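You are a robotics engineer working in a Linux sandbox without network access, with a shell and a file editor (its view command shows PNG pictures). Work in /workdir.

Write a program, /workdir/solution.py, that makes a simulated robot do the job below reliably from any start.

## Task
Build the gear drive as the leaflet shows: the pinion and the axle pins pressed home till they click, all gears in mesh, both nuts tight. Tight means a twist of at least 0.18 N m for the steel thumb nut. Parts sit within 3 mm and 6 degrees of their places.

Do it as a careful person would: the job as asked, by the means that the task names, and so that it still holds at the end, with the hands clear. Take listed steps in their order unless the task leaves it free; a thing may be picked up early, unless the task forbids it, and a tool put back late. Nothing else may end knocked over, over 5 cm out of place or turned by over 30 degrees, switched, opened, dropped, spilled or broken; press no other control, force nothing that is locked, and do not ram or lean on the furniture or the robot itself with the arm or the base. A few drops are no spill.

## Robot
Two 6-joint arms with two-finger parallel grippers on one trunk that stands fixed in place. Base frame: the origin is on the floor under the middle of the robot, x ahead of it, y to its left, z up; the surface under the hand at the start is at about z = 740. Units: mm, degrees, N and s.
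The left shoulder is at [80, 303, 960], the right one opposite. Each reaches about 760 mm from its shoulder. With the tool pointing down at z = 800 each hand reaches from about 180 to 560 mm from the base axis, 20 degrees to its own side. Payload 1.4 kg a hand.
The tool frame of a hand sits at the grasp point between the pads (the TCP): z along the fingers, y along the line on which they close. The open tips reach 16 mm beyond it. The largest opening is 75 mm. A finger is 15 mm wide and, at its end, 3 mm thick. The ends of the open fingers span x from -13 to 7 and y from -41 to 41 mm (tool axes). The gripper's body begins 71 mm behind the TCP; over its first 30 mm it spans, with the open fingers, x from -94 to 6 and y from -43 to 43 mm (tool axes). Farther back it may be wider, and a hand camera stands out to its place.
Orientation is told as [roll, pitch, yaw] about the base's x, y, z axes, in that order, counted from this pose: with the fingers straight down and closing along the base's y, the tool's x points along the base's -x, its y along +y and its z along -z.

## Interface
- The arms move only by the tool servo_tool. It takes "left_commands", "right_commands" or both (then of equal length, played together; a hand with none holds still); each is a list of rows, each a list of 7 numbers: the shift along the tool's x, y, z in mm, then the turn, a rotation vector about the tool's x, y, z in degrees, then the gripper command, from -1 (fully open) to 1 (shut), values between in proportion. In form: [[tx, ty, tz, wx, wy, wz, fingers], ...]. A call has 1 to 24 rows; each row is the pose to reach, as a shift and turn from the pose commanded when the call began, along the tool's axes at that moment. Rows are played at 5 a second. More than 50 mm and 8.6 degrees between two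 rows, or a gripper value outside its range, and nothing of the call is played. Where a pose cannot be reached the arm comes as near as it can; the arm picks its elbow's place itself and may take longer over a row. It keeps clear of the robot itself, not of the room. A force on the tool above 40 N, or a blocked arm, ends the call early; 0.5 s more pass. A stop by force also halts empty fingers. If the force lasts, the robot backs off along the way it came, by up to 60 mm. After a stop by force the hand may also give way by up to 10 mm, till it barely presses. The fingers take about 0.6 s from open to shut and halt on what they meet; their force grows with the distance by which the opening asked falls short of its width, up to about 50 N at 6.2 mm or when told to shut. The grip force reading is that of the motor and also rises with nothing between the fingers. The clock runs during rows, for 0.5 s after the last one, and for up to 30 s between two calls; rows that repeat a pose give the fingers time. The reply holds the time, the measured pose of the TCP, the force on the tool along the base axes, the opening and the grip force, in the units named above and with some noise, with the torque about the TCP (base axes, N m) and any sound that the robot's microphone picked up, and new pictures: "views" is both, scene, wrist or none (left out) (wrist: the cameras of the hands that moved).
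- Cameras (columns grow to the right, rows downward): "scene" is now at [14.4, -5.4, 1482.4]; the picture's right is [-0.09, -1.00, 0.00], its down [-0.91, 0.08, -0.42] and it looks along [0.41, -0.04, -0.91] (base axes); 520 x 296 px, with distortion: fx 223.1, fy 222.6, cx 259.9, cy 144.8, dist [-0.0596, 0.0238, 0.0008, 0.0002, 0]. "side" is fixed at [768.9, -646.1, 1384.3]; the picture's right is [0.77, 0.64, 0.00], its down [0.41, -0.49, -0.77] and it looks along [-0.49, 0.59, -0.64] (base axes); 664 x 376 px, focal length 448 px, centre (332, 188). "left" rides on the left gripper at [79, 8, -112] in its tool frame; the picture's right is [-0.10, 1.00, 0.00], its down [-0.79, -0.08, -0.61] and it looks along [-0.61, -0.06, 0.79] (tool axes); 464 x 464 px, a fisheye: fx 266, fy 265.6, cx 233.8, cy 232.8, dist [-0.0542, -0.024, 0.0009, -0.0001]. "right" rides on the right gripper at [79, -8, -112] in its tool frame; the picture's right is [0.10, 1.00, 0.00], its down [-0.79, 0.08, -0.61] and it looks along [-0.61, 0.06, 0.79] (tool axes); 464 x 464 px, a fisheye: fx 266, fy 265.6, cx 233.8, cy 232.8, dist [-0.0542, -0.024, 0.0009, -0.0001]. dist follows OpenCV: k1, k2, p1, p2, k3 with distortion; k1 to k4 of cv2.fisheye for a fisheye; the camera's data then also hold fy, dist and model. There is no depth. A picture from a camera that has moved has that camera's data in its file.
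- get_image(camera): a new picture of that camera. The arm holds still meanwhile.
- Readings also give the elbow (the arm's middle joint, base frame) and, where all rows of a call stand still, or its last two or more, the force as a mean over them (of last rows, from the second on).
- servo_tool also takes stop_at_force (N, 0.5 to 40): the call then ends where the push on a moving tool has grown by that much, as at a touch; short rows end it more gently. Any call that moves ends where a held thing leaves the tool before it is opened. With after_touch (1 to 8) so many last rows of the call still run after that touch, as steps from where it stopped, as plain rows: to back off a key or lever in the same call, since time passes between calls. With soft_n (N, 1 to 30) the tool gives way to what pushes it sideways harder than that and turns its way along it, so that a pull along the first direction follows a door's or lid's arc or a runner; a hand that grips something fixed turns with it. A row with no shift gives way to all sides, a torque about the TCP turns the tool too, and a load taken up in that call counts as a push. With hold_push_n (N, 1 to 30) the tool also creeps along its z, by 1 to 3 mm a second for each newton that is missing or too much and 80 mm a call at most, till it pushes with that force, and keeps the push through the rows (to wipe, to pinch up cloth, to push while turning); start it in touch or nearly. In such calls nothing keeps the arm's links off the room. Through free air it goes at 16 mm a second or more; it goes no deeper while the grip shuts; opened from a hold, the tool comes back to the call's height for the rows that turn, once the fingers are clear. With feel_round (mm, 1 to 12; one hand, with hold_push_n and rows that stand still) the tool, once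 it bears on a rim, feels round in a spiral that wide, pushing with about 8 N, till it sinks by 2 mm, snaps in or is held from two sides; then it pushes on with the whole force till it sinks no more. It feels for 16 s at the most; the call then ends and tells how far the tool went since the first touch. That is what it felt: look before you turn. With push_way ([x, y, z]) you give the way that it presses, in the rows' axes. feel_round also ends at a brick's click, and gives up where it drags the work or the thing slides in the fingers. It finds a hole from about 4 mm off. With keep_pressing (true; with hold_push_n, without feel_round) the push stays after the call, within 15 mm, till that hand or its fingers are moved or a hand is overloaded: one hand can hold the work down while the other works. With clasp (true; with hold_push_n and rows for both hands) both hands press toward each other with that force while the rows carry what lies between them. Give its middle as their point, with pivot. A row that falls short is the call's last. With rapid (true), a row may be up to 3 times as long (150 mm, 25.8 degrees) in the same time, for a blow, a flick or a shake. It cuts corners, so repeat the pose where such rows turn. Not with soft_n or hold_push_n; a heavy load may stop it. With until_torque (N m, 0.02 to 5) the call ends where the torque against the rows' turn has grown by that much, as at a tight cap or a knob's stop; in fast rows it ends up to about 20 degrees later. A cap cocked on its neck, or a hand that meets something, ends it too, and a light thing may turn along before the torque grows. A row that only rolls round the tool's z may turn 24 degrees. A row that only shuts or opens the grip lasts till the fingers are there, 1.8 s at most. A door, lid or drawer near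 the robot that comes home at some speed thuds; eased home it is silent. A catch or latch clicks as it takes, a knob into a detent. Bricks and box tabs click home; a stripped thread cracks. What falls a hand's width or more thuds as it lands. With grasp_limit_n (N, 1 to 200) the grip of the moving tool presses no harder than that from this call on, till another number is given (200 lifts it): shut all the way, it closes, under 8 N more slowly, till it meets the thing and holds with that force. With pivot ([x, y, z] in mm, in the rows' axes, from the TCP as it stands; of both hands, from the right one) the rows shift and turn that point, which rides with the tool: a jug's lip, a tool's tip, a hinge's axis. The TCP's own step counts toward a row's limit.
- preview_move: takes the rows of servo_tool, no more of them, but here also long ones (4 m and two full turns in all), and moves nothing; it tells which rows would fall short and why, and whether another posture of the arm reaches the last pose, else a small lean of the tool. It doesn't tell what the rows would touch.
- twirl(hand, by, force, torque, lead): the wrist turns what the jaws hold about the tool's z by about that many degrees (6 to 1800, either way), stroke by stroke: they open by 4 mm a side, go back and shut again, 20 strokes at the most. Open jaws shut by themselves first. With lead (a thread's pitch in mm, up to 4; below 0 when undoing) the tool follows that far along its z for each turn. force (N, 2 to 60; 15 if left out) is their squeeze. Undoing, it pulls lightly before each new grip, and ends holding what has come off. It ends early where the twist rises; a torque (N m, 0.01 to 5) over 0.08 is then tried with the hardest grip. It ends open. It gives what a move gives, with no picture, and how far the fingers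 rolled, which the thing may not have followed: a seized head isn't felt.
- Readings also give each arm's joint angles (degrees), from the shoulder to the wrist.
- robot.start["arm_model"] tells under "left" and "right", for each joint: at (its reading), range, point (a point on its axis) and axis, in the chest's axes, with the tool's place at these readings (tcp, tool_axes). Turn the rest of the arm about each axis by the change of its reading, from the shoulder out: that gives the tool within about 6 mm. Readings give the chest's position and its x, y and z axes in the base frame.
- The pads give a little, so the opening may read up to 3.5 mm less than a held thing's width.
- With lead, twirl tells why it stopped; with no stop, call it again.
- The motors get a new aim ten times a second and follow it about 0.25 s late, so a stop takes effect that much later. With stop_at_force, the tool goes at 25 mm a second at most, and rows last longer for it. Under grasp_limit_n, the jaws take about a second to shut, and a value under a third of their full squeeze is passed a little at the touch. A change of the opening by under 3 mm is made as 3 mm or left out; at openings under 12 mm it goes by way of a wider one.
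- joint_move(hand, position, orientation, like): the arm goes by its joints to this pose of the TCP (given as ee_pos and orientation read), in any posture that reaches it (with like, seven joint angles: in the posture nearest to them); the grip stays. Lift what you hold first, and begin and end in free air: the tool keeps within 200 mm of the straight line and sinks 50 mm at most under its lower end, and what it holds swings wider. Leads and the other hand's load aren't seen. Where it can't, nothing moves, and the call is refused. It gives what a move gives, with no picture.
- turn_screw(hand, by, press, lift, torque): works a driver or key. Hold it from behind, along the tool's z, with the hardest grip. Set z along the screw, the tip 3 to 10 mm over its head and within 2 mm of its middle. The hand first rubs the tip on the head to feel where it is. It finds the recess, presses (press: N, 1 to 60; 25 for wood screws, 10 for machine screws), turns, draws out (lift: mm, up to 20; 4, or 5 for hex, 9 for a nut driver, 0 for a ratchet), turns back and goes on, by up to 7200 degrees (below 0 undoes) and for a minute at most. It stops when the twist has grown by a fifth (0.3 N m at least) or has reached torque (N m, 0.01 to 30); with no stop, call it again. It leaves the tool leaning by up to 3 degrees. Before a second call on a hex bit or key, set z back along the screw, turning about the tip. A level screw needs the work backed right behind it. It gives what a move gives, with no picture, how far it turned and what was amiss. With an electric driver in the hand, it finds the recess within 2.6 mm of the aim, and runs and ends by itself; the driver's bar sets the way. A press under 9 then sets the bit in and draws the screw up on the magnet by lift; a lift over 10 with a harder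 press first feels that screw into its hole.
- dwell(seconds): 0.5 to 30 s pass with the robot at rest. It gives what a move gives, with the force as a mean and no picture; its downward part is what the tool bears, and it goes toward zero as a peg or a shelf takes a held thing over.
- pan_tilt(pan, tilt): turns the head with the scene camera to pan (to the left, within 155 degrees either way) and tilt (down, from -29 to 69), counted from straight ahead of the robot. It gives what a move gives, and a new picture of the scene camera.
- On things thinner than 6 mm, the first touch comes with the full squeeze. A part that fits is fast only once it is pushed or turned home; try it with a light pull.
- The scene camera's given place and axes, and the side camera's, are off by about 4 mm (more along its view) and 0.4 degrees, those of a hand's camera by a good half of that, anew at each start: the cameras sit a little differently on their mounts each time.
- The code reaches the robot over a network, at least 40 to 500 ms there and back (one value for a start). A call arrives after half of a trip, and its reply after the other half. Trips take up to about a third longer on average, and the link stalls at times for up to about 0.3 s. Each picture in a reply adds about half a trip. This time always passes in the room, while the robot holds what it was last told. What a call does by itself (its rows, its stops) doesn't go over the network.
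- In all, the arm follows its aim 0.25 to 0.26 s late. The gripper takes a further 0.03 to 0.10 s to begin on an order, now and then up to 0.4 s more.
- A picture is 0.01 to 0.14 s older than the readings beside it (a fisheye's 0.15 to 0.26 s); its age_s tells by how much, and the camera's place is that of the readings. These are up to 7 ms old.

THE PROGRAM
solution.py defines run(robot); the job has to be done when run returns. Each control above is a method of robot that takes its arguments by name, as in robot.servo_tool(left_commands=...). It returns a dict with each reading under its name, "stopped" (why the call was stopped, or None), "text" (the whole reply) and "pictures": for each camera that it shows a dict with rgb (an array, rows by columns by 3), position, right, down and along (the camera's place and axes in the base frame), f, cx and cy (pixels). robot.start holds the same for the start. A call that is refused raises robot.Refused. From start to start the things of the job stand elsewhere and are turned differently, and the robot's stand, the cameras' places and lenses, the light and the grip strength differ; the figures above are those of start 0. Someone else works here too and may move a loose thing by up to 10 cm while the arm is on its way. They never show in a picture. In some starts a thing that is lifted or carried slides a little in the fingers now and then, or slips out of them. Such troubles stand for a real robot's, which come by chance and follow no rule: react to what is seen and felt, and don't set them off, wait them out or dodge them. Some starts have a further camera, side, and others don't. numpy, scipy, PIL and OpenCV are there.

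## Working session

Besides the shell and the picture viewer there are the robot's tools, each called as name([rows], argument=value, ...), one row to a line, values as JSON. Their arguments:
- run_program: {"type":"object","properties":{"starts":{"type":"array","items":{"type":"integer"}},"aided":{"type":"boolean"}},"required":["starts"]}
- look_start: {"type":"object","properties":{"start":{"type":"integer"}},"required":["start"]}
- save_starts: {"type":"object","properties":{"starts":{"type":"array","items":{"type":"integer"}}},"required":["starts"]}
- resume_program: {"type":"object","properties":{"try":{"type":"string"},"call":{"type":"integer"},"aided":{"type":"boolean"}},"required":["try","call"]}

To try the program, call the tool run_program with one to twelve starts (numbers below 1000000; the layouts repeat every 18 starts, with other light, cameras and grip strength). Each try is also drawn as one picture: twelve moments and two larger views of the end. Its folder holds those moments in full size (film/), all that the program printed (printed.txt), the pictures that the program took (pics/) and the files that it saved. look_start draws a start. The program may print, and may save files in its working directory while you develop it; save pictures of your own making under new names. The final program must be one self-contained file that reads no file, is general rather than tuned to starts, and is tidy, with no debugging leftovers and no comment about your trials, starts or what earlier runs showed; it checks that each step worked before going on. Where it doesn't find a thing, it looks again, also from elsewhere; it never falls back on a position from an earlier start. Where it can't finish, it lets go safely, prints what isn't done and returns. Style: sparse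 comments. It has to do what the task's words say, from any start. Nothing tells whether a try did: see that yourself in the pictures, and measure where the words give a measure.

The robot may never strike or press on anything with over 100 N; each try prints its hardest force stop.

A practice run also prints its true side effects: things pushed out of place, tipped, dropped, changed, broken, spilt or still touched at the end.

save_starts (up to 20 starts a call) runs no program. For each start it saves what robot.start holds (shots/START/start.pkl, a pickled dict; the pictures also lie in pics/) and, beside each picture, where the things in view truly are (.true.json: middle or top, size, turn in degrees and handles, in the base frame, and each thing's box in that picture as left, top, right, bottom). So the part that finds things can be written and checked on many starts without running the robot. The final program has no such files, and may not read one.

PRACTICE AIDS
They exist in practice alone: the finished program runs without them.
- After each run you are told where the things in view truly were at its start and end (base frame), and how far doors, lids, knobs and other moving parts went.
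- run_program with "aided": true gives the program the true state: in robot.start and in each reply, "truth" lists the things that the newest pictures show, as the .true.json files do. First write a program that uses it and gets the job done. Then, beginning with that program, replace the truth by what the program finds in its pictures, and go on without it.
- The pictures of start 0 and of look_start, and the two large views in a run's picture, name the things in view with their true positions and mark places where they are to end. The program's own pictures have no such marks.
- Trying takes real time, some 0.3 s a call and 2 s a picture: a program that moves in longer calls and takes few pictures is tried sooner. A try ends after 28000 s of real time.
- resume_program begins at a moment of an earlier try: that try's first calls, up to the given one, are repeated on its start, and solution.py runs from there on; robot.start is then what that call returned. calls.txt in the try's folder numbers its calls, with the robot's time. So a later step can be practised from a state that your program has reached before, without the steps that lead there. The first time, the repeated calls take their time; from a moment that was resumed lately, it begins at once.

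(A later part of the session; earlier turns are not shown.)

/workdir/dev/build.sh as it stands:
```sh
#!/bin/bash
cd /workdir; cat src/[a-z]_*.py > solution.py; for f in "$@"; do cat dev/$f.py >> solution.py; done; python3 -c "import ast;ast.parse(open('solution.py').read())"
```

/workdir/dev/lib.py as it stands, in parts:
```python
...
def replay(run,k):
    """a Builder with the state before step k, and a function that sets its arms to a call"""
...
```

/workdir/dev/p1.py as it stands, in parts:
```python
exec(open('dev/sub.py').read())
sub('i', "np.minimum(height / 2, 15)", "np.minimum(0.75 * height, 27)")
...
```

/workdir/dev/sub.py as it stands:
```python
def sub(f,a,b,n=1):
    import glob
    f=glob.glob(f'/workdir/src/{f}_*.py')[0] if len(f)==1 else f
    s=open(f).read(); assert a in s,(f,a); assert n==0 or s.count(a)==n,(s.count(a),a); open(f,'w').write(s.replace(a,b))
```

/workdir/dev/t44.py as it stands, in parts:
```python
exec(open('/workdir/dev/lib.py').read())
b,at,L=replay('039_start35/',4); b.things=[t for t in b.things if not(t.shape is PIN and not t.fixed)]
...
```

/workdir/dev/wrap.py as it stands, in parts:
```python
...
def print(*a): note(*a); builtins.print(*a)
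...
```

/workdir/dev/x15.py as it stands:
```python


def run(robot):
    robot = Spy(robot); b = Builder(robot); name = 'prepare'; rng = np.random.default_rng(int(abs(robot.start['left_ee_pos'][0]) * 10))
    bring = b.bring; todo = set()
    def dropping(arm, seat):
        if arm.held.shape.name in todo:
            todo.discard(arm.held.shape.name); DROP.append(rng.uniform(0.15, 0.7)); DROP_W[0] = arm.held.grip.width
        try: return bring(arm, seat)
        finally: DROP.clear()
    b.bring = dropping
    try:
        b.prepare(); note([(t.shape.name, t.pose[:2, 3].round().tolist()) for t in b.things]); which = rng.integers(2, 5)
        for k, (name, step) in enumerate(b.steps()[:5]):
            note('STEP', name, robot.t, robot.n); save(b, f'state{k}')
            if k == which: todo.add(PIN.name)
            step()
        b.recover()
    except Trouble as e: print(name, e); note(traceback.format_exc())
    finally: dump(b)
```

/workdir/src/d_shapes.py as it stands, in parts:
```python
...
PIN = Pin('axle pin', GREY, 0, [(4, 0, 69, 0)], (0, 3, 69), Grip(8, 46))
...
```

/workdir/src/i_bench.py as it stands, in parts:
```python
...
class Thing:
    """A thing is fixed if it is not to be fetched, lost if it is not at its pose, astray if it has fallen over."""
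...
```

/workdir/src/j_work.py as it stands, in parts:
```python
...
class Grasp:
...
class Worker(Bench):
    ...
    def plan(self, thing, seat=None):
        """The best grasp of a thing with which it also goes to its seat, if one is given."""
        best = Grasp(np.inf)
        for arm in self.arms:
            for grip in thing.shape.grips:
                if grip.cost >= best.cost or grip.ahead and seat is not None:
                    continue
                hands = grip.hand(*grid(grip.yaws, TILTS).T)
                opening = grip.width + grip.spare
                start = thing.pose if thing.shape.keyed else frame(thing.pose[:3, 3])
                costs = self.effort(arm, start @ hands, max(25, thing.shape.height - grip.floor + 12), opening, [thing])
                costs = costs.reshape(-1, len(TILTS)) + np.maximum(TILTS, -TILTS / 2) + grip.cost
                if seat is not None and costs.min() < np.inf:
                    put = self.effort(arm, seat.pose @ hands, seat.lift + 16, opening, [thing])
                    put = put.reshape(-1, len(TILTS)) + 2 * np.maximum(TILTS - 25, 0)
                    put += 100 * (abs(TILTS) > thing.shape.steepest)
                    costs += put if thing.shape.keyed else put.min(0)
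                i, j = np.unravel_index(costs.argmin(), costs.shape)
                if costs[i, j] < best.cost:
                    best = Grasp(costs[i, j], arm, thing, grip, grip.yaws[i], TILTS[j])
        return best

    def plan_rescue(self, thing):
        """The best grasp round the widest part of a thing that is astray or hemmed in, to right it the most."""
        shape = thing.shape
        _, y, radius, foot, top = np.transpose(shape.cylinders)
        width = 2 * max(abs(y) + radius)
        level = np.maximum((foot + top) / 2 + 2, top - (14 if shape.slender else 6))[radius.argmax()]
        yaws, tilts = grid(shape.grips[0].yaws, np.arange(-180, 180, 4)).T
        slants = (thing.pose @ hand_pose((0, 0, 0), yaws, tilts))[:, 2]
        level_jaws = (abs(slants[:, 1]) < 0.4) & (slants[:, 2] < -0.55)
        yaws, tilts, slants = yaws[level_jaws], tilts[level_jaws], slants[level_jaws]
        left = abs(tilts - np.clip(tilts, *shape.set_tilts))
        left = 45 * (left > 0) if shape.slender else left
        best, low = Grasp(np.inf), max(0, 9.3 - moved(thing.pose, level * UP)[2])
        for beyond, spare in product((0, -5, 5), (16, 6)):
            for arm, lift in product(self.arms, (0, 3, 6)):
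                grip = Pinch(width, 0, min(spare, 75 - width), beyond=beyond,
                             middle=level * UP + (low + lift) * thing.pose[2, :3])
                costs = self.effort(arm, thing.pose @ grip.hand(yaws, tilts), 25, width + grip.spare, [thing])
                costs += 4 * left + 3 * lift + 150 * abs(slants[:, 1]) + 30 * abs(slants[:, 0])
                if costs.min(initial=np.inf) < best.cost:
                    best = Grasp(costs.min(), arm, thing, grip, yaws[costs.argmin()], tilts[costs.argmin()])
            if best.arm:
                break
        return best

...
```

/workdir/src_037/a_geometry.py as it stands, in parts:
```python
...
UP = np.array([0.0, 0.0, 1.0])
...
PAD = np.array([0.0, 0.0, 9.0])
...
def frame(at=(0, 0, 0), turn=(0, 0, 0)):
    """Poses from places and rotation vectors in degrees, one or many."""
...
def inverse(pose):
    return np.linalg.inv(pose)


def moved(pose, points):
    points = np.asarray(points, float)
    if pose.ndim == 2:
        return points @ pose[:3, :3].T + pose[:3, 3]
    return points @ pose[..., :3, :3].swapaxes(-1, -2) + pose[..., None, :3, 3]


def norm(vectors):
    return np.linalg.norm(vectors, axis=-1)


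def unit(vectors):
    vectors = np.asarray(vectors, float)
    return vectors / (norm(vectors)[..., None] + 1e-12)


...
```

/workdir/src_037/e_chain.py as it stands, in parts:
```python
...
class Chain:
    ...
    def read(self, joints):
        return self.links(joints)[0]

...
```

run_program(starts=[35,11,1,6])

```text
start 35: the program ran to its end; ended at 562 s after 225 calls; force stops 0; side effects: none; picture: runs/040_start35/film.png
truly, at the start (base frame, mm): red gear motor middle [461.0, -461.0, 767.0], turned -66.0 degrees; yellow spacer middle [234.0, 211.0, 755.0], turned -7.0 degrees; yellow gear middle [312.0, 321.0, 765.0], turned -78.0 degrees; orange spacer middle [550.0, 142.0, 759.0], turned -159.0 degrees; orange gear middle [397.0, 164.0, 761.0], turned 89.0 degrees; blue spacer middle [397.0, 272.0, 763.0], turned 62.0 degrees; blue gear middle [550.0, 264.0, 757.0], turned -154.0 degrees; black sleeve middle [502.0, 106.0, 779.0], turned -123.0 degrees; black sleeve middle [505.0, 159.0, 779.0], turned 34.0 degrees; bridge bar middle [270.0, -60.0, 764.0], turned -90.0 degrees; white pinion middle [581.0, -352.0, 758.0], turned 118.0 degrees; axle pin middle [390.0, -260.0, 783.0], turned -90.0 degrees; axle pin middle [390.0, -310.0, 783.0], turned -90.0 degrees; axle pin middle [390.0, -360.0, 783.0], turned -90.0 degrees; steel thumb nut middle [462.0, -224.0, 755.0], turned 12.0 degrees; steel thumb nut middle [564.0, -278.0, 755.0], turned -73.0 degrees
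truly, at the end (base frame, mm): red gear motor middle [389.0, -122.0, 779.0], turned -90.0 degrees; yellow spacer middle [234.0, 211.0, 755.0], turned -7.0 degrees; yellow gear middle [312.0, 321.0, 765.0], turned -78.0 degrees; orange spacer middle [550.0, 142.0, 759.0], turned -159.0 degrees; orange gear middle [397.0, 164.0, 761.0], turned 89.0 degrees; blue spacer middle [397.0, 272.0, 763.0], turned 62.0 degrees; blue gear middle [550.0, 264.0, 757.0], turned -154.0 degrees; black sleeve middle [502.0, 106.0, 779.0], turned -123.0 degrees; black sleeve middle [505.0, 159.0, 779.0], turned 34.0 degrees; bridge bar middle [270.0, -60.0, 764.0], turned -90.0 degrees; white pinion middle [389.0, -97.0, 796.0], turned -122.0 degrees; axle pin middle [390.0, 14.0, 795.0], turned -36.0 degrees; axle pin middle [390.0, -23.0, 795.0], turned -15.0 degrees; axle pin middle [390.0, -60.0, 795.0], turned -25.0 degrees; steel thumb nut middle [462.0, -224.0, 755.0], turned 12.0 degrees; steel thumb nut middle [564.0, -278.0, 755.0], turned -73.0 degrees

start 11: the program crashed; ended at 667 s after 280 calls; force stops 0; side effects: rd axle2 is still touched; picture: runs/040_start11/film.png
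truly, at the start (base frame, mm): red gear motor middle [466.0, -348.0, 767.0], turned 2.0 degrees; yellow spacer middle [405.0, 176.0, 755.0], turned -24.0 degrees; yellow gear middle [389.0, 340.0, 765.0], turned 9.0 degrees; orange spacer middle [655.0, 334.0, 759.0], turned -30.0 degrees; orange gear middle [638.0, 171.0, 761.0], turned 112.0 degrees; blue spacer middle [510.0, 412.0, 763.0], turned -116.0 degrees; blue gear middle [532.0, 290.0, 757.0], turned -110.0 degrees; black sleeve middle [613.0, 381.0, 779.0], turned -93.0 degrees; black sleeve middle [468.0, 385.0, 779.0], turned 38.0 degrees; bridge bar middle [370.0, 40.0, 764.0], turned -90.0 degrees; white pinion middle [364.0, -131.0, 758.0], turned 3.0 degrees; axle pin middle [490.0, -160.0, 783.0], turned -90.0 degrees; axle pin middle [490.0, -210.0, 783.0], turned -90.0 degrees; axle pin middle [490.0, -260.0, 783.0], turned -90.0 degrees; steel thumb nut middle [393.0, -330.0, 755.0], turned -114.0 degrees; steel thumb nut middle [628.0, 4.0, 755.0], turned 41.0 degrees
truly, at the end (base frame, mm): red gear motor middle [490.0, -21.0, 779.0], turned -89.0 degrees; yellow spacer middle [405.0, 176.0, 755.0], turned -24.0 degrees; yellow gear middle [389.0, 340.0, 765.0], turned 9.0 degrees; orange spacer middle [655.0, 334.0, 759.0], turned -30.0 degrees; orange gear middle [638.0, 171.0, 761.0], turned 112.0 degrees; blue spacer middle [510.0, 412.0, 763.0], turned -116.0 degrees; blue gear middle [532.0, 290.0, 757.0], turned -110.0 degrees; black sleeve middle [613.0, 381.0, 779.0], turned -93.0 degrees; black sleeve middle [468.0, 385.0, 779.0], turned 38.0 degrees; bridge bar middle [370.0, 40.0, 764.0], turned -90.0 degrees; white pinion middle [489.0, 4.0, 796.0], turned -61.0 degrees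; axle pin middle [490.0, 41.0, 795.0], turned -25.0 degrees; axle pin middle [490.0, 77.0, 795.0], turned -13.0 degrees; axle pin middle [511.0, -252.0, 781.0], turned -77.0 degrees; steel thumb nut middle [393.0, -330.0, 755.0], turned -114.0 degrees; steel thumb nut middle [628.0, 4.0, 755.0], turned 41.0 degrees
Traceback (most recent call last):
  File "solution.py", line 2404, in run
    step()
    ~~~~^^
  File "solution.py", line 2264, in fit_pin
    self.place(PIN, Seat(frame((SOCKETS[k], 0, DECK)), SOCKET_TOP, depth=1.8, clicks=True))
    ~~~~~~~~~~^^^^^^^^^^^^^^^^^^^^^^^^^^^^^^^^^^^^^^^^^^^^^^^^^^^^^^^^^^^^^^^^^^^^^^^^^^^^^
  File "solution.py", line 2150, in place
    arm = self.thread(shape, seat, thing)
  File "solution.py", line 2109, in thread
    arm = self.fetch(shape, seat)
  File "solution.py", line 1981, in fetch
    self.set_down(grasp.arm, seat)
    ~~~~~~~~~~~~~^^^^^^^^^^^^^^^^^
  File "solution.py", line 1933, in set_down
    choices = next(filter(None, (self.free_poses(arm, stance, centre) for stance in self.stances(arm))), None)
  File "solution.py", line 1933, in <genexpr>
    choices = next(filter(None, (self.free_poses(arm, stance, centre) for stance in self.stances(arm))), None)
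                                                                                    ~~~~~~~~~~~~^^^^^
  File "solution.py", line 1920, in stances
    tips = [0] * (abs(tips[0]) < 3) + [90 * np.sign(tilt)] + tips
           ~~~~^~~~~~~~~~~~~~~~~~~~
TypeError: can't multiply sequence by non-int of type 'numpy.bool'

start 1: the program ran to its end; ended at 5003 s after 1781 calls; force stops 0; side effects: none; picture: runs/040_start1/film.png
truly, at the start (base frame, mm): red gear motor middle [647.0, -79.0, 767.0], turned -163.0 degrees; yellow spacer middle [566.0, 335.0, 755.0], turned 145.0 degrees; yellow gear middle [525.0, 278.0, 765.0], turned -90.0 degrees; orange spacer middle [328.0, 133.0, 759.0], turned 78.0 degrees; orange gear middle [374.0, 362.0, 761.0], turned 59.0 degrees; blue spacer middle [399.0, 263.0, 763.0], turned 95.0 degrees; blue gear middle [618.0, 284.0, 757.0], turned -5.0 degrees; black sleeve middle [598.0, 73.0, 779.0], turned 131.0 degrees; black sleeve middle [467.0, 276.0, 779.0], turned -106.0 degrees; bridge bar middle [370.0, -10.0, 764.0], turned -90.0 degrees; white pinion middle [489.0, -354.0, 758.0], turned -33.0 degrees; axle pin middle [490.0, -210.0, 783.0], turned -90.0 degrees; axle pin middle [490.0, -260.0, 783.0], turned -90.0 degrees; axle pin middle [490.0, -310.0, 783.0], turned -90.0 degrees; steel thumb nut middle [645.0, -226.0, 755.0], turned 63.0 degrees; steel thumb nut middle [420.0, -339.0, 755.0], turned -21.0 degrees
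truly, at the end (base frame, mm): red gear motor middle [490.0, -71.0, 779.0], turned -90.0 degrees; yellow spacer middle [566.0, 335.0, 755.0], turned 145.0 degrees; yellow gear middle [525.0, 278.0, 765.0], turned -90.0 degrees; orange spacer middle [328.0, 133.0, 759.0], turned 78.0 degrees; orange gear middle [374.0, 362.0, 761.0], turned 59.0 degrees; blue spacer middle [399.0, 263.0, 763.0], turned 95.0 degrees; blue gear middle [618.0, 284.0, 757.0], turned -5.0 degrees; black sleeve middle [598.0, 73.0, 779.0], turned 131.0 degrees; black sleeve middle [467.0, 276.0, 779.0], turned -106.0 degrees; bridge bar middle [370.0, -10.0, 764.0], turned -90.0 degrees; white pinion middle [489.0, -46.0, 796.0], turned -48.0 degrees; axle pin middle [490.0, 27.0, 795.0], turned -81.0 degrees; axle pin middle [490.0, -10.0, 795.0], turned 139.0 degrees; axle pin middle [502.0, -146.0, 763.0], turned 123.0 degrees; steel thumb nut middle [645.0, -226.0, 755.0], turned 63.0 degrees; steel thumb nut middle [420.0, -339.0, 755.0], turned -21.0 degrees
axle pin 3 there is no way to take the axle pin to its place

start 6: the program crashed; ended at 544 s after 233 calls; force stops 0; side effects: rd axle1 is still touched; picture: runs/040_start6/film.png
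truly, at the start (base frame, mm): red gear motor middle [504.0, -21.0, 767.0], turned 110.0 degrees; yellow spacer middle [505.0, 340.0, 755.0], turned -31.0 degrees; yellow gear middle [409.0, 347.0, 765.0], turned -84.0 degrees; orange spacer middle [324.0, 35.0, 759.0], turned -71.0 degrees; orange gear middle [304.0, 355.0, 761.0], turned -118.0 degrees; blue spacer middle [521.0, 111.0, 763.0], turned -137.0 degrees; blue gear middle [542.0, 248.0, 757.0], turned -77.0 degrees; black sleeve middle [224.0, 178.0, 779.0], turned -17.0 degrees; black sleeve middle [303.0, 198.0, 779.0], turned 95.0 degrees; bridge bar middle [270.0, -10.0, 764.0], turned -90.0 degrees; white pinion middle [465.0, -119.0, 758.0], turned -32.0 degrees; axle pin middle [390.0, -210.0, 783.0], turned -90.0 degrees; axle pin middle [390.0, -260.0, 783.0], turned -90.0 degrees; axle pin middle [390.0, -310.0, 783.0], turned -90.0 degrees; steel thumb nut middle [326.0, -188.0, 755.0], turned 78.0 degrees; steel thumb nut middle [266.0, -376.0, 755.0], turned 106.0 degrees
truly, at the end (base frame, mm): red gear motor middle [390.0, -71.0, 779.0], turned -90.0 degrees; yellow spacer middle [505.0, 340.0, 755.0], turned -31.0 degrees; yellow gear middle [409.0, 347.0, 765.0], turned -84.0 degrees; orange spacer middle [324.0, 35.0, 759.0], turned -71.0 degrees; orange gear middle [304.0, 355.0, 761.0], turned -118.0 degrees; blue spacer middle [521.0, 111.0, 763.0], turned -137.0 degrees; blue gear middle [542.0, 248.0, 757.0], turned -77.0 degrees; black sleeve middle [224.0, 178.0, 779.0], turned -17.0 degrees; black sleeve middle [303.0, 198.0, 779.0], turned 95.0 degrees; bridge bar middle [270.0, -10.0, 764.0], turned -90.0 degrees; white pinion middle [390.0, -45.0, 796.0], turned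 -3.0 degrees; axle pin middle [390.0, -9.0, 795.0], turned -160.0 degrees; axle pin middle [421.0, -269.0, 780.0], turned -114.0 degrees; axle pin middle [390.0, -310.0, 783.0], turned -90.0 degrees; steel thumb nut middle [326.0, -188.0, 755.0], turned 78.0 degrees; steel thumb nut middle [266.0, -376.0, 755.0], turned 106.0 degrees
Traceback (most recent call last):
  File "solution.py", line 2404, in run
    step()
    ~~~~^^
  File "solution.py", line 2264, in fit_pin
    self.place(PIN, Seat(frame((SOCKETS[k], 0, DECK)), SOCKET_TOP, depth=1.8, clicks=True))
    ~~~~~~~~~~^^^^^^^^^^^^^^^^^^^^^^^^^^^^^^^^^^^^^^^^^^^^^^^^^^^^^^^^^^^^^^^^^^^^^^^^^^^^^
  File "solution.py", line 2150, in place
    arm = self.thread(shape, seat, thing)
  File "solution.py", line 2109, in thread
    arm = self.fetch(shape, seat)
  File "solution.py", line 1981, in fetch
    self.set_down(grasp.arm, seat)
    ~~~~~~~~~~~~~^^^^^^^^^^^^^^^^^
  File "solution.py", line 1933, in set_down
    choices = next(filter(None, (self.free_poses(arm, stance, centre) for stance in self.stances(arm))), None)
  File "solution.py", line 1933, in <genexpr>
    choices = next(filter(None, (self.free_poses(arm, stance, centre) for stance in self.stances(arm))), None)
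                                                                                    ~~~~~~~~~~~~^^^^^
  File "solution.py", line 1920, in stances
    tips = [0] * (abs(tips[0]) < 3) + [90 * np.sign(tilt)] + tips
           ~~~~^~~~~~~~~~~~~~~~~~~~
TypeError: can't multiply sequence by non-int of type 'numpy.bool'
```

```bash
cd /workdir && python3 - <<'E'
exec(open('dev/sub.py').read())
sub('j', "tips = [0] * (abs(tips[0]) < 3) + [90 * np.sign(tilt)] + tips", "tips = [0 if abs(tips[0]) < 3 else 90 * np.sign(tilt), 90 * np.sign(tilt)] + tips")
E
cat dev/lg.sh; grep -v "fit v" runs/040_start1/log.txt | cut -c1-170 | sed -n '/STEP axle pin 3/,$p' | head -70
```

```text
#!/bin/bash
# log without the fit lines: lg.sh 032_start4 [width]
f=/workdir/runs/$1/log.txt; [ -f $f ] || f=$(ls /workdir/runs/$1*/log.txt | head -1)
grep -v '^     fit' $f | grep -v '^\[(' | grep -v 'stops so far' | sed 's/array//g; s/  */ /g' | cut -c1-${2:-150}
STEP axle pin 3 2317.3 840
   [850] holder [301.    -1.92] [np.float64(0.23655913978494625), np.float64(0.34408602150537637), np.float64(0.1595744680851064), np.float64(0.18085106382978725)]
   [850] holder [250.52  -0.24] [np.float64(0.13978494623655913), np.float64(0.11702127659574468), np.float64(0.23404255319148937), np.float64(0.5319148936170213)]
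   [850] holder [200.07  -0.29] [np.float64(0.0967741935483871), np.float64(0.21505376344086022), np.float64(0.44086021505376344), np.float64(0.35106382978723405)]
   [877] blob 0.41 [166.96  12.85   4.  ]
   [888] stray 0.43 (array([169.02,  11.94,  10.45]), array([-1.  , -0.02,  0.01]))
   [888] blob 0.39 [166.48  13.35   4.  ]
   [899] stray 0.43 (array([169.02,  11.94,  10.45]), array([-1.  , -0.02,  0.01]))
   [899] blob 0.17 [ 127.28 -112.81    0.3 ]
   [899] plan False inf None 0 0
   [899] TROUBLE there is no way to take the axle pin to its place
   [909] holder [301.    -1.92] [np.float64(0.26595744680851063), np.float64(0.1595744680851064), np.float64(0.32978723404255317), np.float64(0.2872340425531915)]
   [909] holder [250.52  -0.24] [np.float64(0.17204301075268819), np.float64(0.23655913978494625), np.float64(0.23655913978494625), np.float64(0.16129032258064516)]
   [909] holder [200.07  -0.29] [np.float64(0.19148936170212766), np.float64(0.3763440860215054), np.float64(0.26881720430107525), np.float64(0.0967741935483871)]
   [935] blob 0.43 [166.77  12.68   4.32]
   [945] stray 0.4 (array([166.3 ,  12.87,   3.82]), array([-0.95, -0.05,  0.3 ]))
   [945] blob 0.42 [169.22   8.41  15.5 ]
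   [954] stray 0.4 (array([166.3 ,  12.87,   3.82]), array([-0.95, -0.05,  0.3 ]))
   [954] blob 0.26 [-103.96    6.98    0.13]
   [966] stray 0.4 (array([166.3 ,  12.87,   3.82]), array([-0.95, -0.05,  0.3 ]))
   [966] plan False inf None 0 0
   [966] TROUBLE there is no way to take the axle pin to its place
   [978] holder [301.    -1.92] [np.float64(0.19148936170212766), np.float64(0.11702127659574468), np.float64(0.43010752688172044), np.float64(0.20212765957446807)]
   [978] holder [250.52  -0.24] [np.float64(0.13978494623655913), np.float64(0.1702127659574468), np.float64(0.10638297872340426), np.float64(0.5425531914893617)]
   [978] holder [200.07  -0.29] [np.float64(0.15053763440860216), np.float64(0.3333333333333333), np.float64(0.25806451612903225), np.float64(0.2765957446808511)]
   [1005] blob 0.44 [166.62  12.77   4.  ]
   [1016] stray 0.39 (array([167.69,  13.23,   3.85]), array([-0.96, -0.06,  0.27]))
   [1016] blob 0.42 [168.68   9.44  15.38]
   [1027] stray 0.39 (array([167.69,  13.23,   3.85]), array([-0.96, -0.06,  0.27]))
   [1027] blob 0 [-112.76    1.73   23.73]
   [1027] plan False inf None 0 0
   [1027] TROUBLE there is no way to take the axle pin to its place
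   [1039] holder [301.    -1.92] [np.float64(0.1827956989247312), np.float64(0.3655913978494624), np.float64(0.09574468085106383), np.float64(0.1702127659574468)]
   [1039] holder [250.52  -0.24] [np.float64(0.13978494623655913), np.float64(0.23404255319148937), np.float64(0.2127659574468085), np.float64(0.1827956989247312)]
   [1039] holder [200.07  -0.29] [np.float64(0.24731182795698925), np.float64(0.22580645161290322), np.float64(0.2553191489361702), np.float64(0.3617021276595745)]
   [1065] blob 0.42 [166.51  13.07   4.  ]
   [1076] stray 0.43 (array([166.03,  11.73,   3.6 ]), array([-0.9 , -0.04,  0.43]))
   [1076] blob 0.41 [166.66  12.01   4.  ]
   [1087] stray 0.43 (array([166.03,  11.73,   3.6 ]), array([-0.9 , -0.04,  0.43]))
   [1087] blob 0 [-113.34    0.89   22.57]
   [1087] plan False inf None 0 0
   [1087] TROUBLE there is no way to take the axle pin to its place
   [1098] holder [301.    -1.92] [np.float64(0.22340425531914893), np.float64(0.26595744680851063), np.float64(0.20430107526881722), np.float64(0.07446808510638298)]
   [1098] holder [250.52  -0.24] [np.float64(0.10752688172043011), np.float64(0.15053763440860216), np.float64(0.23404255319148937), np.float64(0.11702127659574468)]
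   [1098] holder [200.07  -0.29] [np.float64(0.12903225806451613), np.float64(0.41935483870967744), np.float64(0.25806451612903225), np.float64(0.1595744680851064)]
   [1125] blob 0.39 [166.47  12.5    4.  ]
   [1135] stray 0.32 (array([167.4 ,  12.8 ,   3.68]), array([-0.92, -0.06,  0.39]))
   [1135] blob 0.38 [166.44  12.95   4.  ]
   [1144] stray 0.32 (array([167.4 ,  12.8 ,   3.68]), array([-0.92, -0.06,  0.39]))
   [1144] blob 0.21 [-104.89    6.06    0.09]
   [1157] stray 0.32 (array([167.4 ,  12.8 ,   3.68]), array([-0.92, -0.06,  0.39]))
   [1157] plan False inf None 0 0
   [1157] TROUBLE there is no way to take the axle pin to its place
   [1170] holder [301.    -1.92] [None, np.float64(0.1595744680851064), np.float64(0.14893617021276595), np.float64(0.3404255319148936)]
   [1170] holder [250.52  -0.24] [np.float64(0.1935483870967742), np.float64(0.1827956989247312), np.float64(0.13829787234042554), np.float64(0.1702127659574468)]
   [1170] holder [200.07  -0.29] [np.float64(0.3870967741935484), np.float64(0.4731182795698925), np.float64(0.12903225806451613), np.float64(0.26881720430107525)]
   [1197] blob 0.4 [166.18  12.83   4.  ]
   [1206] stray 0.4 (array([166.71,  12.2 ,   3.84]), array([-0.96, -0.02,  0.28]))
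   [1206] blob 0.38 [167.47  12.7    4.  ]
   [1215] stray 0.42 (array([167.21,  12.85,   3.84]), array([-0.96, -0.03,  0.28]))
   [1215] blob 0 [-114.04    0.2    91.81]
   [1215] plan False inf None 0 0
   [1215] TROUBLE there is no way to take the axle pin to its place
   [1225] holder [301.    -1.92] [np.float64(0.2765957446808511), np.float64(0.26595744680851063), np.float64(0.30851063829787234), np.float64(0.18085106382978725)]
   [1225] holder [250.52  -0.24] [np.float64(0.22580645161290322), np.float64(0.12903225806451613), np.float64(0.22580645161290322), np.float64(0.22580645161290322)]
   [1225] holder [200.07  -0.29] [np.float64(0.22340425531914893), np.float64(0.4148936170212766), np.float64(0.26881720430107525), np.float64(0.053763440860215055)]
   [1251] blob 0.38 [166.25  12.63   4.  ]
   [1260] stray 0.3 False
   [1260] blob 0.35 [167.47  12.33   4.53]
   [1270] stray 0.3 False
```

View /workdir/runs/040_start1/film.png

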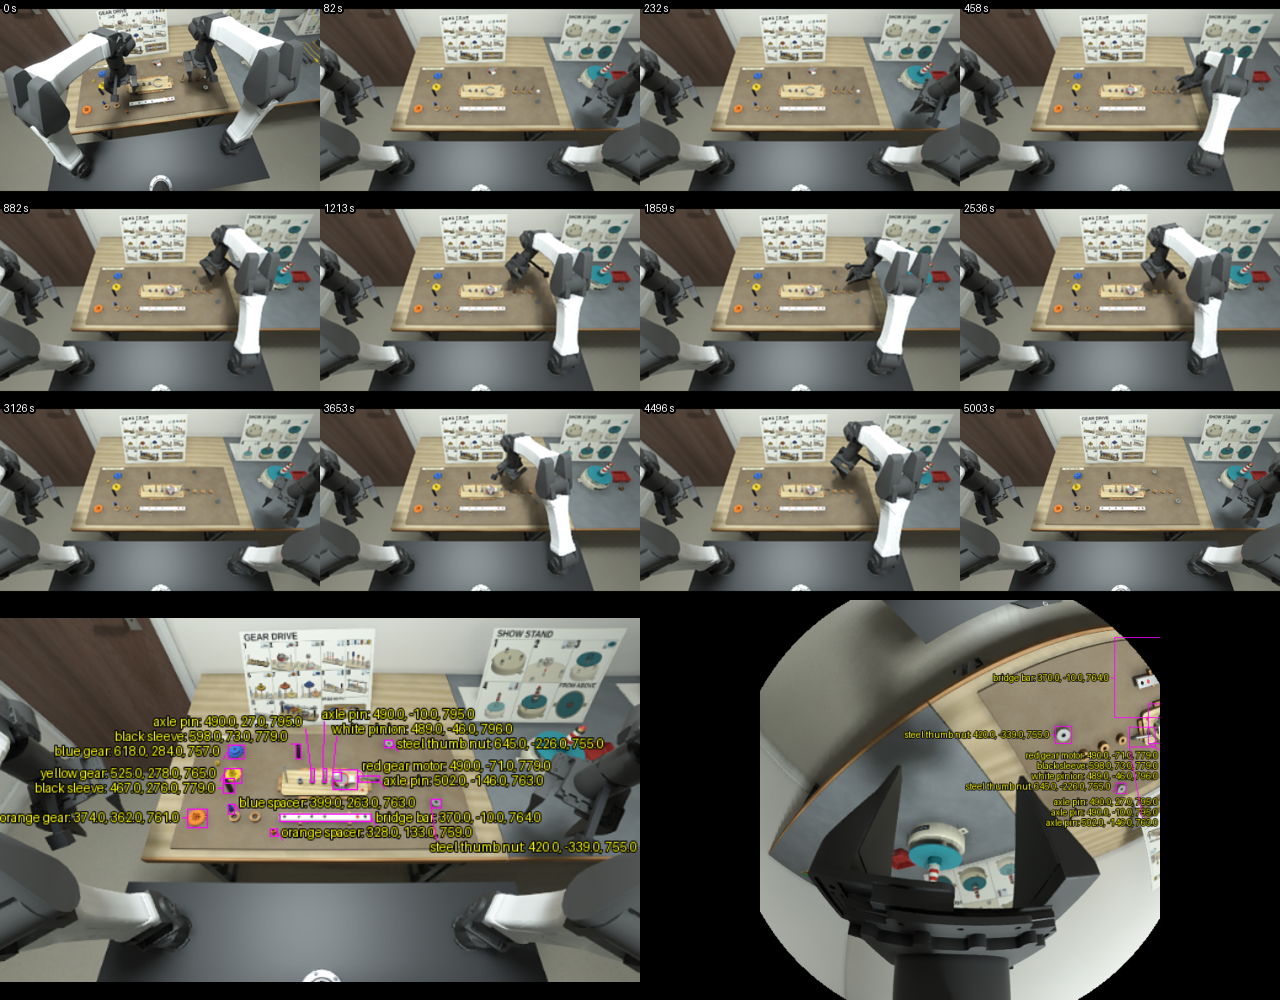

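```bash
cd /workdir && dev/lg.sh 040_start1/ 140 2>/dev/null | head -0; grep -v "fit v" runs/040_start1/log.txt | sed 's/np.float64//g; s/\(\.[0-9][0-9]\)[0-9]*/\1/g' | cut -c1-140 | sed -n '/STEP axle pin 1/,/STEP axle pin 3/p' | grep -v holder | head -80; grep -v "fit v" runs/040_start35/log.txt | sed 's/np.float64//g; s/\(\.[0-9][0-9]\)[0-9]*/\1/g' | cut -c1-140 | sed -n '/STEP axle pin 1/,$p'
```

```text
STEP axle pin 1 514.2 205
   [205] plan True 28.76 right 15 -16
   [211] grip 0 [-0.24 -0.05  2.28] [0.09 0.19 0.54]
   [217] TROUBLE the right arm was stopped: practice drop
   [257] blob 0.36 [ 134.1  -112.28    4.  ]
   [268] stray 0.3 False
   [268] blob 0.33 [166.17  12.05   4.  ]
   [278] stray 0.31 (array([168.28,  13.07,   3.75]), array([-0.94, -0.06,  0.35]))
   [278] blob 0 [-114.71    1.17   22.6 ]
   [278] plan False inf None 0 0
   [278] TROUBLE there is no way to take the axle pin to its place
   [316] blob 0.39 [166.63  12.69   4.  ]
   [326] stray 0.36 (array([167.71,  12.31,   3.83]), array([-0.96, -0.03,  0.29]))
   [326] blob 0.35 [166.85  11.94   4.41]
   [336] stray 0.36 (array([167.71,  12.31,   3.83]), array([-0.96, -0.03,  0.29]))
   [336] blob 0.14 [ 127.46 -112.47    0.06]
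   [336] plan False inf None 0 0
   [336] TROUBLE there is no way to take the axle pin to its place
   [373] blob 0.4 [167.12  12.42   4.7 ]
   [384] stray 0.38 (array([167.19,  12.27,   3.82]), array([-0.95, -0.04,  0.29]))
   [384] blob 0.4 [167.43  12.09   4.51]
   [394] stray 0.39 (array([165.68,  13.03,   3.82]), array([-0.95, -0.05,  0.3 ]))
   [394] blob 0.25 [-103.33    7.24    0.17]
   [404] stray 0.39 (array([165.68,  13.03,   3.82]), array([-0.95, -0.05,  0.3 ]))
   [404] plan False inf None 0 0
   [404] TROUBLE there is no way to take the axle pin to its place
   [442] blob 0.4 [166.32  12.84   4.42]
   [453] stray 0.34 (array([167.97,  12.34,  11.1 ]), array([-1.  , -0.03,  0.01]))
   [453] blob 0.38 [167.06  12.8    4.1 ]
   [466] stray 0.34 (array([167.97,  12.34,  11.1 ]), array([-1.  , -0.03,  0.01]))
   [466] blob 0.16 [ 126.33 -111.15    0.33]
   [476] stray 0.34 (array([167.97,  12.34,  11.1 ]), array([-1.  , -0.03,  0.01]))
   [476] plan False inf None 0 0
   [476] TROUBLE there is no way to take the axle pin to its place
   [516] blob 0.41 [166.59  12.62   4.  ]
   [525] stray 0.3 False
   [525] blob 0.38 [170.28  12.12   4.11]
   [535] stray 0.38 (array([167.11,  12.88,   3.83]), array([-0.96, -0.04,  0.29]))
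   [535] blob 0.18 [ 126.81 -111.92    0.39]
   [535] plan False inf None 0 0
   [535] TROUBLE there is no way to take the axle pin to its place
   [576] blob 0.37 [166.42  12.61   4.55]
   [586] stray 0.3 False
   [586] blob 0.37 [166.46  12.59   4.  ]
   [597] stray 0.33 (array([166.52,  12.77,   3.77]), array([-0.94, -0.06,  0.34]))
   [597] blob 0.17 [ 127.03 -112.21    0.32]
   [606] stray 0.33 (array([166.52,  12.77,   3.77]), array([-0.94, -0.06,  0.34]))
   [606] plan False inf None 0 0
   [606] TROUBLE there is no way to take the axle pin to its place
   [643] blob 0.42 [167.16  13.22   4.  ]
   [653] stray 0.3 False
   [653] blob 0.4 [167.17  13.17   4.  ]
   [663] stray 0.3 False
   [663] blob 0.18 [ 127.69 -112.37    0.7 ]
   [673] stray 0.3 False
   [673] plan True 30.16 right 15 -16
   [680] grip 0 [ 0.8   0.22 -1.77] [0.04 0.25 0.25]
   [693] insert 0 [-0.07  0.97] -5.14 0.6 [-0.04 -0.22  2.79]
   [695] heard: snap
   [695] home [1.77 2.1  2.72] 1.15 [-0.19 -0.18 12.88] snap
   [699] inspect [ 0.42 -0.18 -0.03] -0.0 0.54
STEP axle pin 2 1919.5 699
   [738] blob 0.42 [166.43  12.43   4.65]
   [747] stray 0.4 (array([166.62,  12.29,   3.83]), array([-0.96, -0.03,  0.29]))
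   [747] blob 0.41 [166.46  12.68   5.02]
   [758] stray 0.4 (array([166.62,  12.29,   3.83]), array([-0.96, -0.03,  0.29]))
   [758] blob 0.13 [ 126.63 -112.89    0.16]
   [758] plan False inf None 0 0
   [758] TROUBLE there is no way to take the axle pin to its place
   [796] blob 0.44 [167.02  12.79   4.57]
   [806] stray 0.3 False
   [806] blob 0.38 [168.04  11.85   4.39]
   [815] stray 0.3 False
   [815] blob 0.14 [ 126.44 -111.76    0.3 ]
   [815] plan True 36.4 right 105 25
   [822] grip 0 [-0.47  1.98  2.24] [ 0.19 -0.1   0.62]
   [834] insert 0 [ 0.4  -0.14] -3.09 0.31 [ 0.96 -0.88  3.42]
   [836] heard: snap
   [836] home [-0.09  1.59  1.78] 0.36 [ 0.21  0.06 13.2 ] snap
   [840] inspect [-0.18 -0.02  0.36] -0.0 0.87
STEP axle pin 1 320.5 126
   [126] plan True 5.14 right 135 0
   [132] grip 0 [-0.25  0.82 -0.56] [-0.49 -0.09  0.83]
   [138] TROUBLE the right arm was stopped: practice drop
   [151] holder [200.57   0.21] [(0.67), (0.59), (0.67), (0.73)]
   [151] plan True 5.14 right 75 0
   [158] grip 0 [-0.64 -0.36 -0.48] [-0.08  0.06  0.93]
   [169] insert 0 [ 0.04 -0.33] -6.68 0.4 [0.31 0.01 2.86]
   [171] heard: snap
   [171] home [-0.07 -0.6   0.26] 0.24 [-1.04  1.21 14.14] snap
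   [175] inspect [ 0.35  0.25 -0.64] -0.0 0.61
STEP axle pin 2 443.4 175
   [175] plan True 4.83 right 75 0
   [181] grip 0 [ 0.31 -0.36  0.1 ] [ 0.21 -0.08  0.66]
   [191] insert 0 [ 0.41 -0.16] -5.83 0.1 [0.53 0.16 1.98]
   [193] heard: snap
   [193] home [ 0.73 -0.28  0.69] 0.06 [-0.43  0.98 12.71] snap
   [197] inspect [ 0.2   0.12 -1.04] -0.0 0.63
STEP axle pin 3 493.4 197
   [197] plan True 9.86 right 75 0
   [203] grip 0 [ 0.42  1.01 -0.45] [-0.29  0.05  0.32]
   [217] insert 0 [-0.11 -0.07] -7.03 0.33 [-0.77  0.75  4.33]
   [219] heard: snap
   [219] home [-0.91 -1.11  0.38] 0.24 [-0.43  0.29 13.72] snap
   [223] inspect [-0.13  0.13  0.37] 0.0 0.71
```

```bash
cd /workdir && python3 - <<'E'
exec(open('dev/sub.py').read())
sub('j', """        level = np.maximum((foot + top) / 2 + 2, top - (14 if shape.slender else 6))[radius.argmax()]
""", """        levels = [np.maximum((foot + top) / 2 + 2, top - 6)[radius.argmax()]]
        if shape.slender:
            levels = np.linspace(shape.height - 14, 12, 3)
""")
sub('j', """        best, low = Grasp(np.inf), max(0, 9.3 - moved(thing.pose, level * UP)[2])
        for beyond, spare in product((0, -5, 5), (16, 6)):
""", """        best = Grasp(np.inf)
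        for level, beyond, spare in product(levels, (0, -5, 5), (16, 6)):
            low = max(0, 9.3 - moved(thing.pose, level * UP)[2])
""")
E
cat dev/lib.py | head -60; cat dev/x13.py; cat dev/res.sh
```

```text
import glob,pickle,time,json,sys
for f in sorted(glob.glob('/workdir/src/[a-z]_*.py')): exec(compile(open(f).read(),f,'exec'))
np.set_printoptions(suppress=True,precision=2,linewidth=170)
def tile(ims,cols,out='/workdir/v/a.png'):
    h=max(i.shape[0] for i in ims); w=max(i.shape[1] for i in ims)
    ims=[np.pad(i,((0,h-i.shape[0]),(0,w-i.shape[1]),(0,0))) for i in ims]
    while len(ims)%cols: ims.append(np.zeros_like(ims[0]))
    cv2.imwrite(out,np.vstack([np.hstack(ims[i:i+cols]) for i in range(0,len(ims),cols)]))
def overlay(rgb,sets,size=310,text='',box=None,flip=True,gamma=.8):
    """sets: list of (pixels, bgr)"""
    if box is None:
        P=np.vstack([p for p,c in sets]); lo,hi=P.min(0),P.max(0); c=(lo+hi)/2; h=max((hi-lo).max()/2+10,22)
    else: c,h=np.array(box[:2],float),box[2]
    k=size/(2*h)*(-1 if flip else 1); A=np.array([[k,0,size/2-k*c[0]],[0,k,size/2-k*c[1]]])
    im=cv2.warpAffine((255*(np.clip(rgb,0,255)/255.)**gamma).astype(np.uint8)[:,:,::-1].copy(),A,(size,size),flags=cv2.INTER_CUBIC)
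    for p,col in sets:
        for u,v in p*k+A[:,2]:
            if abs(u)<3000 and abs(v)<3000: cv2.circle(im,(int(round(u*8)),int(round(v*8))),6,col,-1,cv2.LINE_AA,3)
    cv2.putText(im,text,(3,14),0,.45,(255,255,0),1,cv2.LINE_AA); return im
def truth(s):
    T={}
    for f in glob.glob(f'/workdir/shots/{s%18}/pics/*.true.json'):
        for t in json.load(open(f))['things']: T[(t['name'],tuple(t['centre']))]=t
    return list(T.values())
def plate_of(s):
    b=[t for t in truth(s) if 'bar' in t['name']][0]['centre']; return frame((b[0]+120,b[1],749),(0,0,-90))
def load(run):
    f=glob.glob(f"/workdir/runs/{run.rstrip(chr(47))}{(chr(42),str())[run[-1]==chr(47)]}/log.pkl")[0]; L=pickle.load(open(f,'rb'))
    if L['views'] and L['views'][0]['pic']['rgb'] is None:
        M=np.memmap(f.replace('log.pkl','views.bin'),np.uint8,'r').reshape(-1,464,464,3)
        for d,m in zip(L['views'],M): d['pic']['rgb']=m
    return L
def mkview(d):
    v=View(d['pic']); v.rgb=v.rgb*d['gain'].astype(np.float32); v.pose=d['pose']; v.mount=d['mount']; v.opening=d['opening']; v.held=d['held']; return v
def chain_of(L,side):
    c=Chain.__new__(Chain); c.__dict__.update(L['arms'][side]); return c
RUNS=[('011',15),('009_start1',1),('010_start0',0),('010_start8',8),('010_start13',13),('010_start16',16)]
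def plot(sets,title='',size=(260,260),line=False):
    """sets: (x,y,bgr)"""
    im=np.full((size[1],size[0],3),255,np.uint8); X=np.concatenate([s[0] for s in sets]); Y=np.concatenate([s[1] for s in sets]); lo=np.array([X.min(),Y.min()]); hi=np.array([X.max(),Y.max()])+1e-6
    for x,y,c in sets:
        P=((np.c_[x,y]-lo)/(hi-lo)*(size[0]-50,40-size[1])+(42,size[1]-20)).astype(np.int32)
        for p in P: cv2.circle(im,tuple(p.tolist()),2,c,-1,cv2.LINE_AA)
        if line: cv2.polylines(im,[P],False,c,1,cv2.LINE_AA)
    for t,p in((title,(60,12)),(f'{hi[1]:.2f}',(0,22)),(f'{(hi[1]+lo[1])/2:.2f}',(0,size[1]//2)),(f'{lo[1]:.2f}',(0,size[1]-20)),(f'{lo[0]:.2f}',(35,size[1]-4)),(f'{hi[0]:.2f}',(size[0]-42,size[1]-4))): cv2.putText(im,t,p,0,.4,(0,0,0),1,cv2.LINE_AA)
    return cv2.rectangle(im,(0,0),(size[0]-1,size[1]-1),(150,150,150))
COL=[(0,0,220),(0,150,0),(220,0,0),(0,160,220),(160,0,160),(160,160,0),(0,0,0),(120,120,120)]
NAMES={'motor':'red gear motor','pinion':'white pinion','sleeve':'black sleeve','thumb nut':'steel thumb nut'}
def true_poses(s,shape):
    P=inverse(plate_of(s)); out=[]
    for t in truth(s):
        if t['name']==NAMES.get(shape.name,shape.name):
            c=moved(P,t['centre']); p=frame((c[0],c[1],BAR.rest*(shape is BAR)),(0,0,t['yaw']+90)); out.append(p@frame((-11.5,0,0)) if shape is MOTOR else p)
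    return out
def old(d): v=mkview(d); v.pose=frame((0,0,1.6))@v.pose; return v
def bench():
    b=Bench.__new__(Bench); b.plate=Thing(Plate(),np.eye(4),True); b.things=[]; b.wanted=dict(KIT); b.random=np.random.default_rng(0); return b
def replay(run,k):
    """a Builder with the state before step k, and a function that sets its arms to a call"""
    D=pickle.load(open(f'/workdir/runs/{run}state{k}.pkl','rb')); L=load(run); s=int(run.split('start')[1][:-1])


def run(robot):
    robot = Spy(robot); b = restore(robot, STATE); steps = b.steps()
    try:
        for turn in (9, -7):
            motor = next(t for t in b.things if t.shape is MOTOR)
            seat = Seat(frame((RING, 0, DECK), turn * UP), RING_TOP, 360)
            b.leave(b.thread(MOTOR, seat, motor), seat); note('TURNED', robot.n)
            note('BACK', untwist(b.true_motor()), robot.n)
        b.recover()
    except Trouble as e: print(e); note(traceback.format_exc())
    finally: dump(b)
#!/bin/bash
# res.sh statefile experiment : builds a solution that starts from a saved state
cd /workdir; dev/build.sh wrap; python3 -c "
import base64,zlib;print('import base64,zlib\nSTATE=pickle.loads(zlib.decompress(base64.b64decode(%r)))'%base64.b64encode(zlib.compress(open('$1','rb').read())))" >> solution.py; cat dev/$2.py >> solution.py
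```

```bash
cd /workdir && sed -n 60,80p dev/lib.py; cat > dev/t41.py <<'E'
exec(open('/workdir/dev/lib.py').read())
b, L, setc = replay('040_start1/', 4)[:3] if len(replay('040_start1/', 4))>2 else (None,None,None)
E
python3 - <<'E'
exec(open('/workdir/dev/lib.py').read())
r = replay('040_start1/', 4); b = r[0]
from scipy.spatial.transform import Rotation as R
for p, z in (((167.11,12.88,3.83),(-0.96,-0.04,0.29)), ((169,12,10.45),(-1,-0.02,0.01))):
    z=unit(np.array(z)); rv=np.cross(UP,z); rv=rv/norm(rv)*np.degrees(np.arccos(z[2]))
    t=Thing(PIN, frame(p, rv), astray=True); b.things.append(t)
    t0=time.time(); g=b.plan_rescue(t); print(g.cost, g.arm and g.arm.side, g.yaw, g.tilt, g.grip, time.time()-t0); b.things.remove(t)
E
```

```text
    D=pickle.load(open(f'/workdir/runs/{run}state{k}.pkl','rb')); L=load(run); s=int(run.split('start')[1][:-1])
    st=pickle.load(open(f'/workdir/shots/{s%18}/start.pkl','rb')); b=Builder(type('R',(),dict(start=st))); S=PARTS+[HOLDER,STAND,RESTS]
    b.things=[Thing(S[n],*r) for n,*r in D['things']]; b.wanted=D['wanted']; b.driver=Thing(None,D['driver'])
    for a,d in zip(b.arms,D['arms']): a.chain.__dict__.update(d.pop('chain')); a.__dict__.update(d)
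    def at(c):
        n,name,kw,r=L['calls'][c-1]; a=b.arms[0 if 'left_commands' in kw or kw.get('hand')=='left' else 1]; a.take(r); return a
    return b,at,L
54.77389675298999 right 0.0 -52.0 Pinch(width=np.int64(8), floor=0, spare=16, yaws=(0, 15, 30, 45, 60, 75, 90, 105, 120, 135, 150, 165, 180, 195, 210, 225, 240, 255, 270, 285, 300, 315, 330, 345), cost=0, ahead=0, beyond=0, middle=array([ 4.79,  0.2 , 13.45])) 5.442337989807129
203.75228274116523 right 0.0 -88.0 Pinch(width=np.int64(8), floor=0, spare=16, yaws=(0, 15, 30, 45, 60, 75, 90, 105, 120, 135, 150, 165, 180, 195, 210, 225, 240, 255, 270, 285, 300, 315, 330, 345), cost=0, ahead=0, beyond=0, middle=array([ 0.,  0., 12.])) 5.631157875061035
```

```bash
cd /workdir && python3 - <<'E'
exec(open('dev/sub.py').read())
sub('j', """            tips = [0 if abs(tips[0]) < 3 else 90 * np.sign(tilt), 90 * np.sign(tilt)] + tips
""", """            stands = abs(tips[0]) < 3 and moved(inverse(held.pose), PAD)[2] > 25
            tips = [0] * int(stands) + [90 * np.sign(tilt)] + tips
""")
s=open('dev/x15.py').read()
s=s.replace("    b.bring = dropping\n", """    b.bring = dropping
    seek = b.seek
    def capped(shape):
        if robot.n > 520: raise KeyError('too long')
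        return seek(shape)
    b.seek = capped
""").replace("except Trouble as e:", "except Exception as e:").replace("            step()\n", "            step()\n            if k == which: break\n")
open('dev/x15.py','w').write(s)
E
dev/build.sh wrap x15
```

```text
(no output)
```

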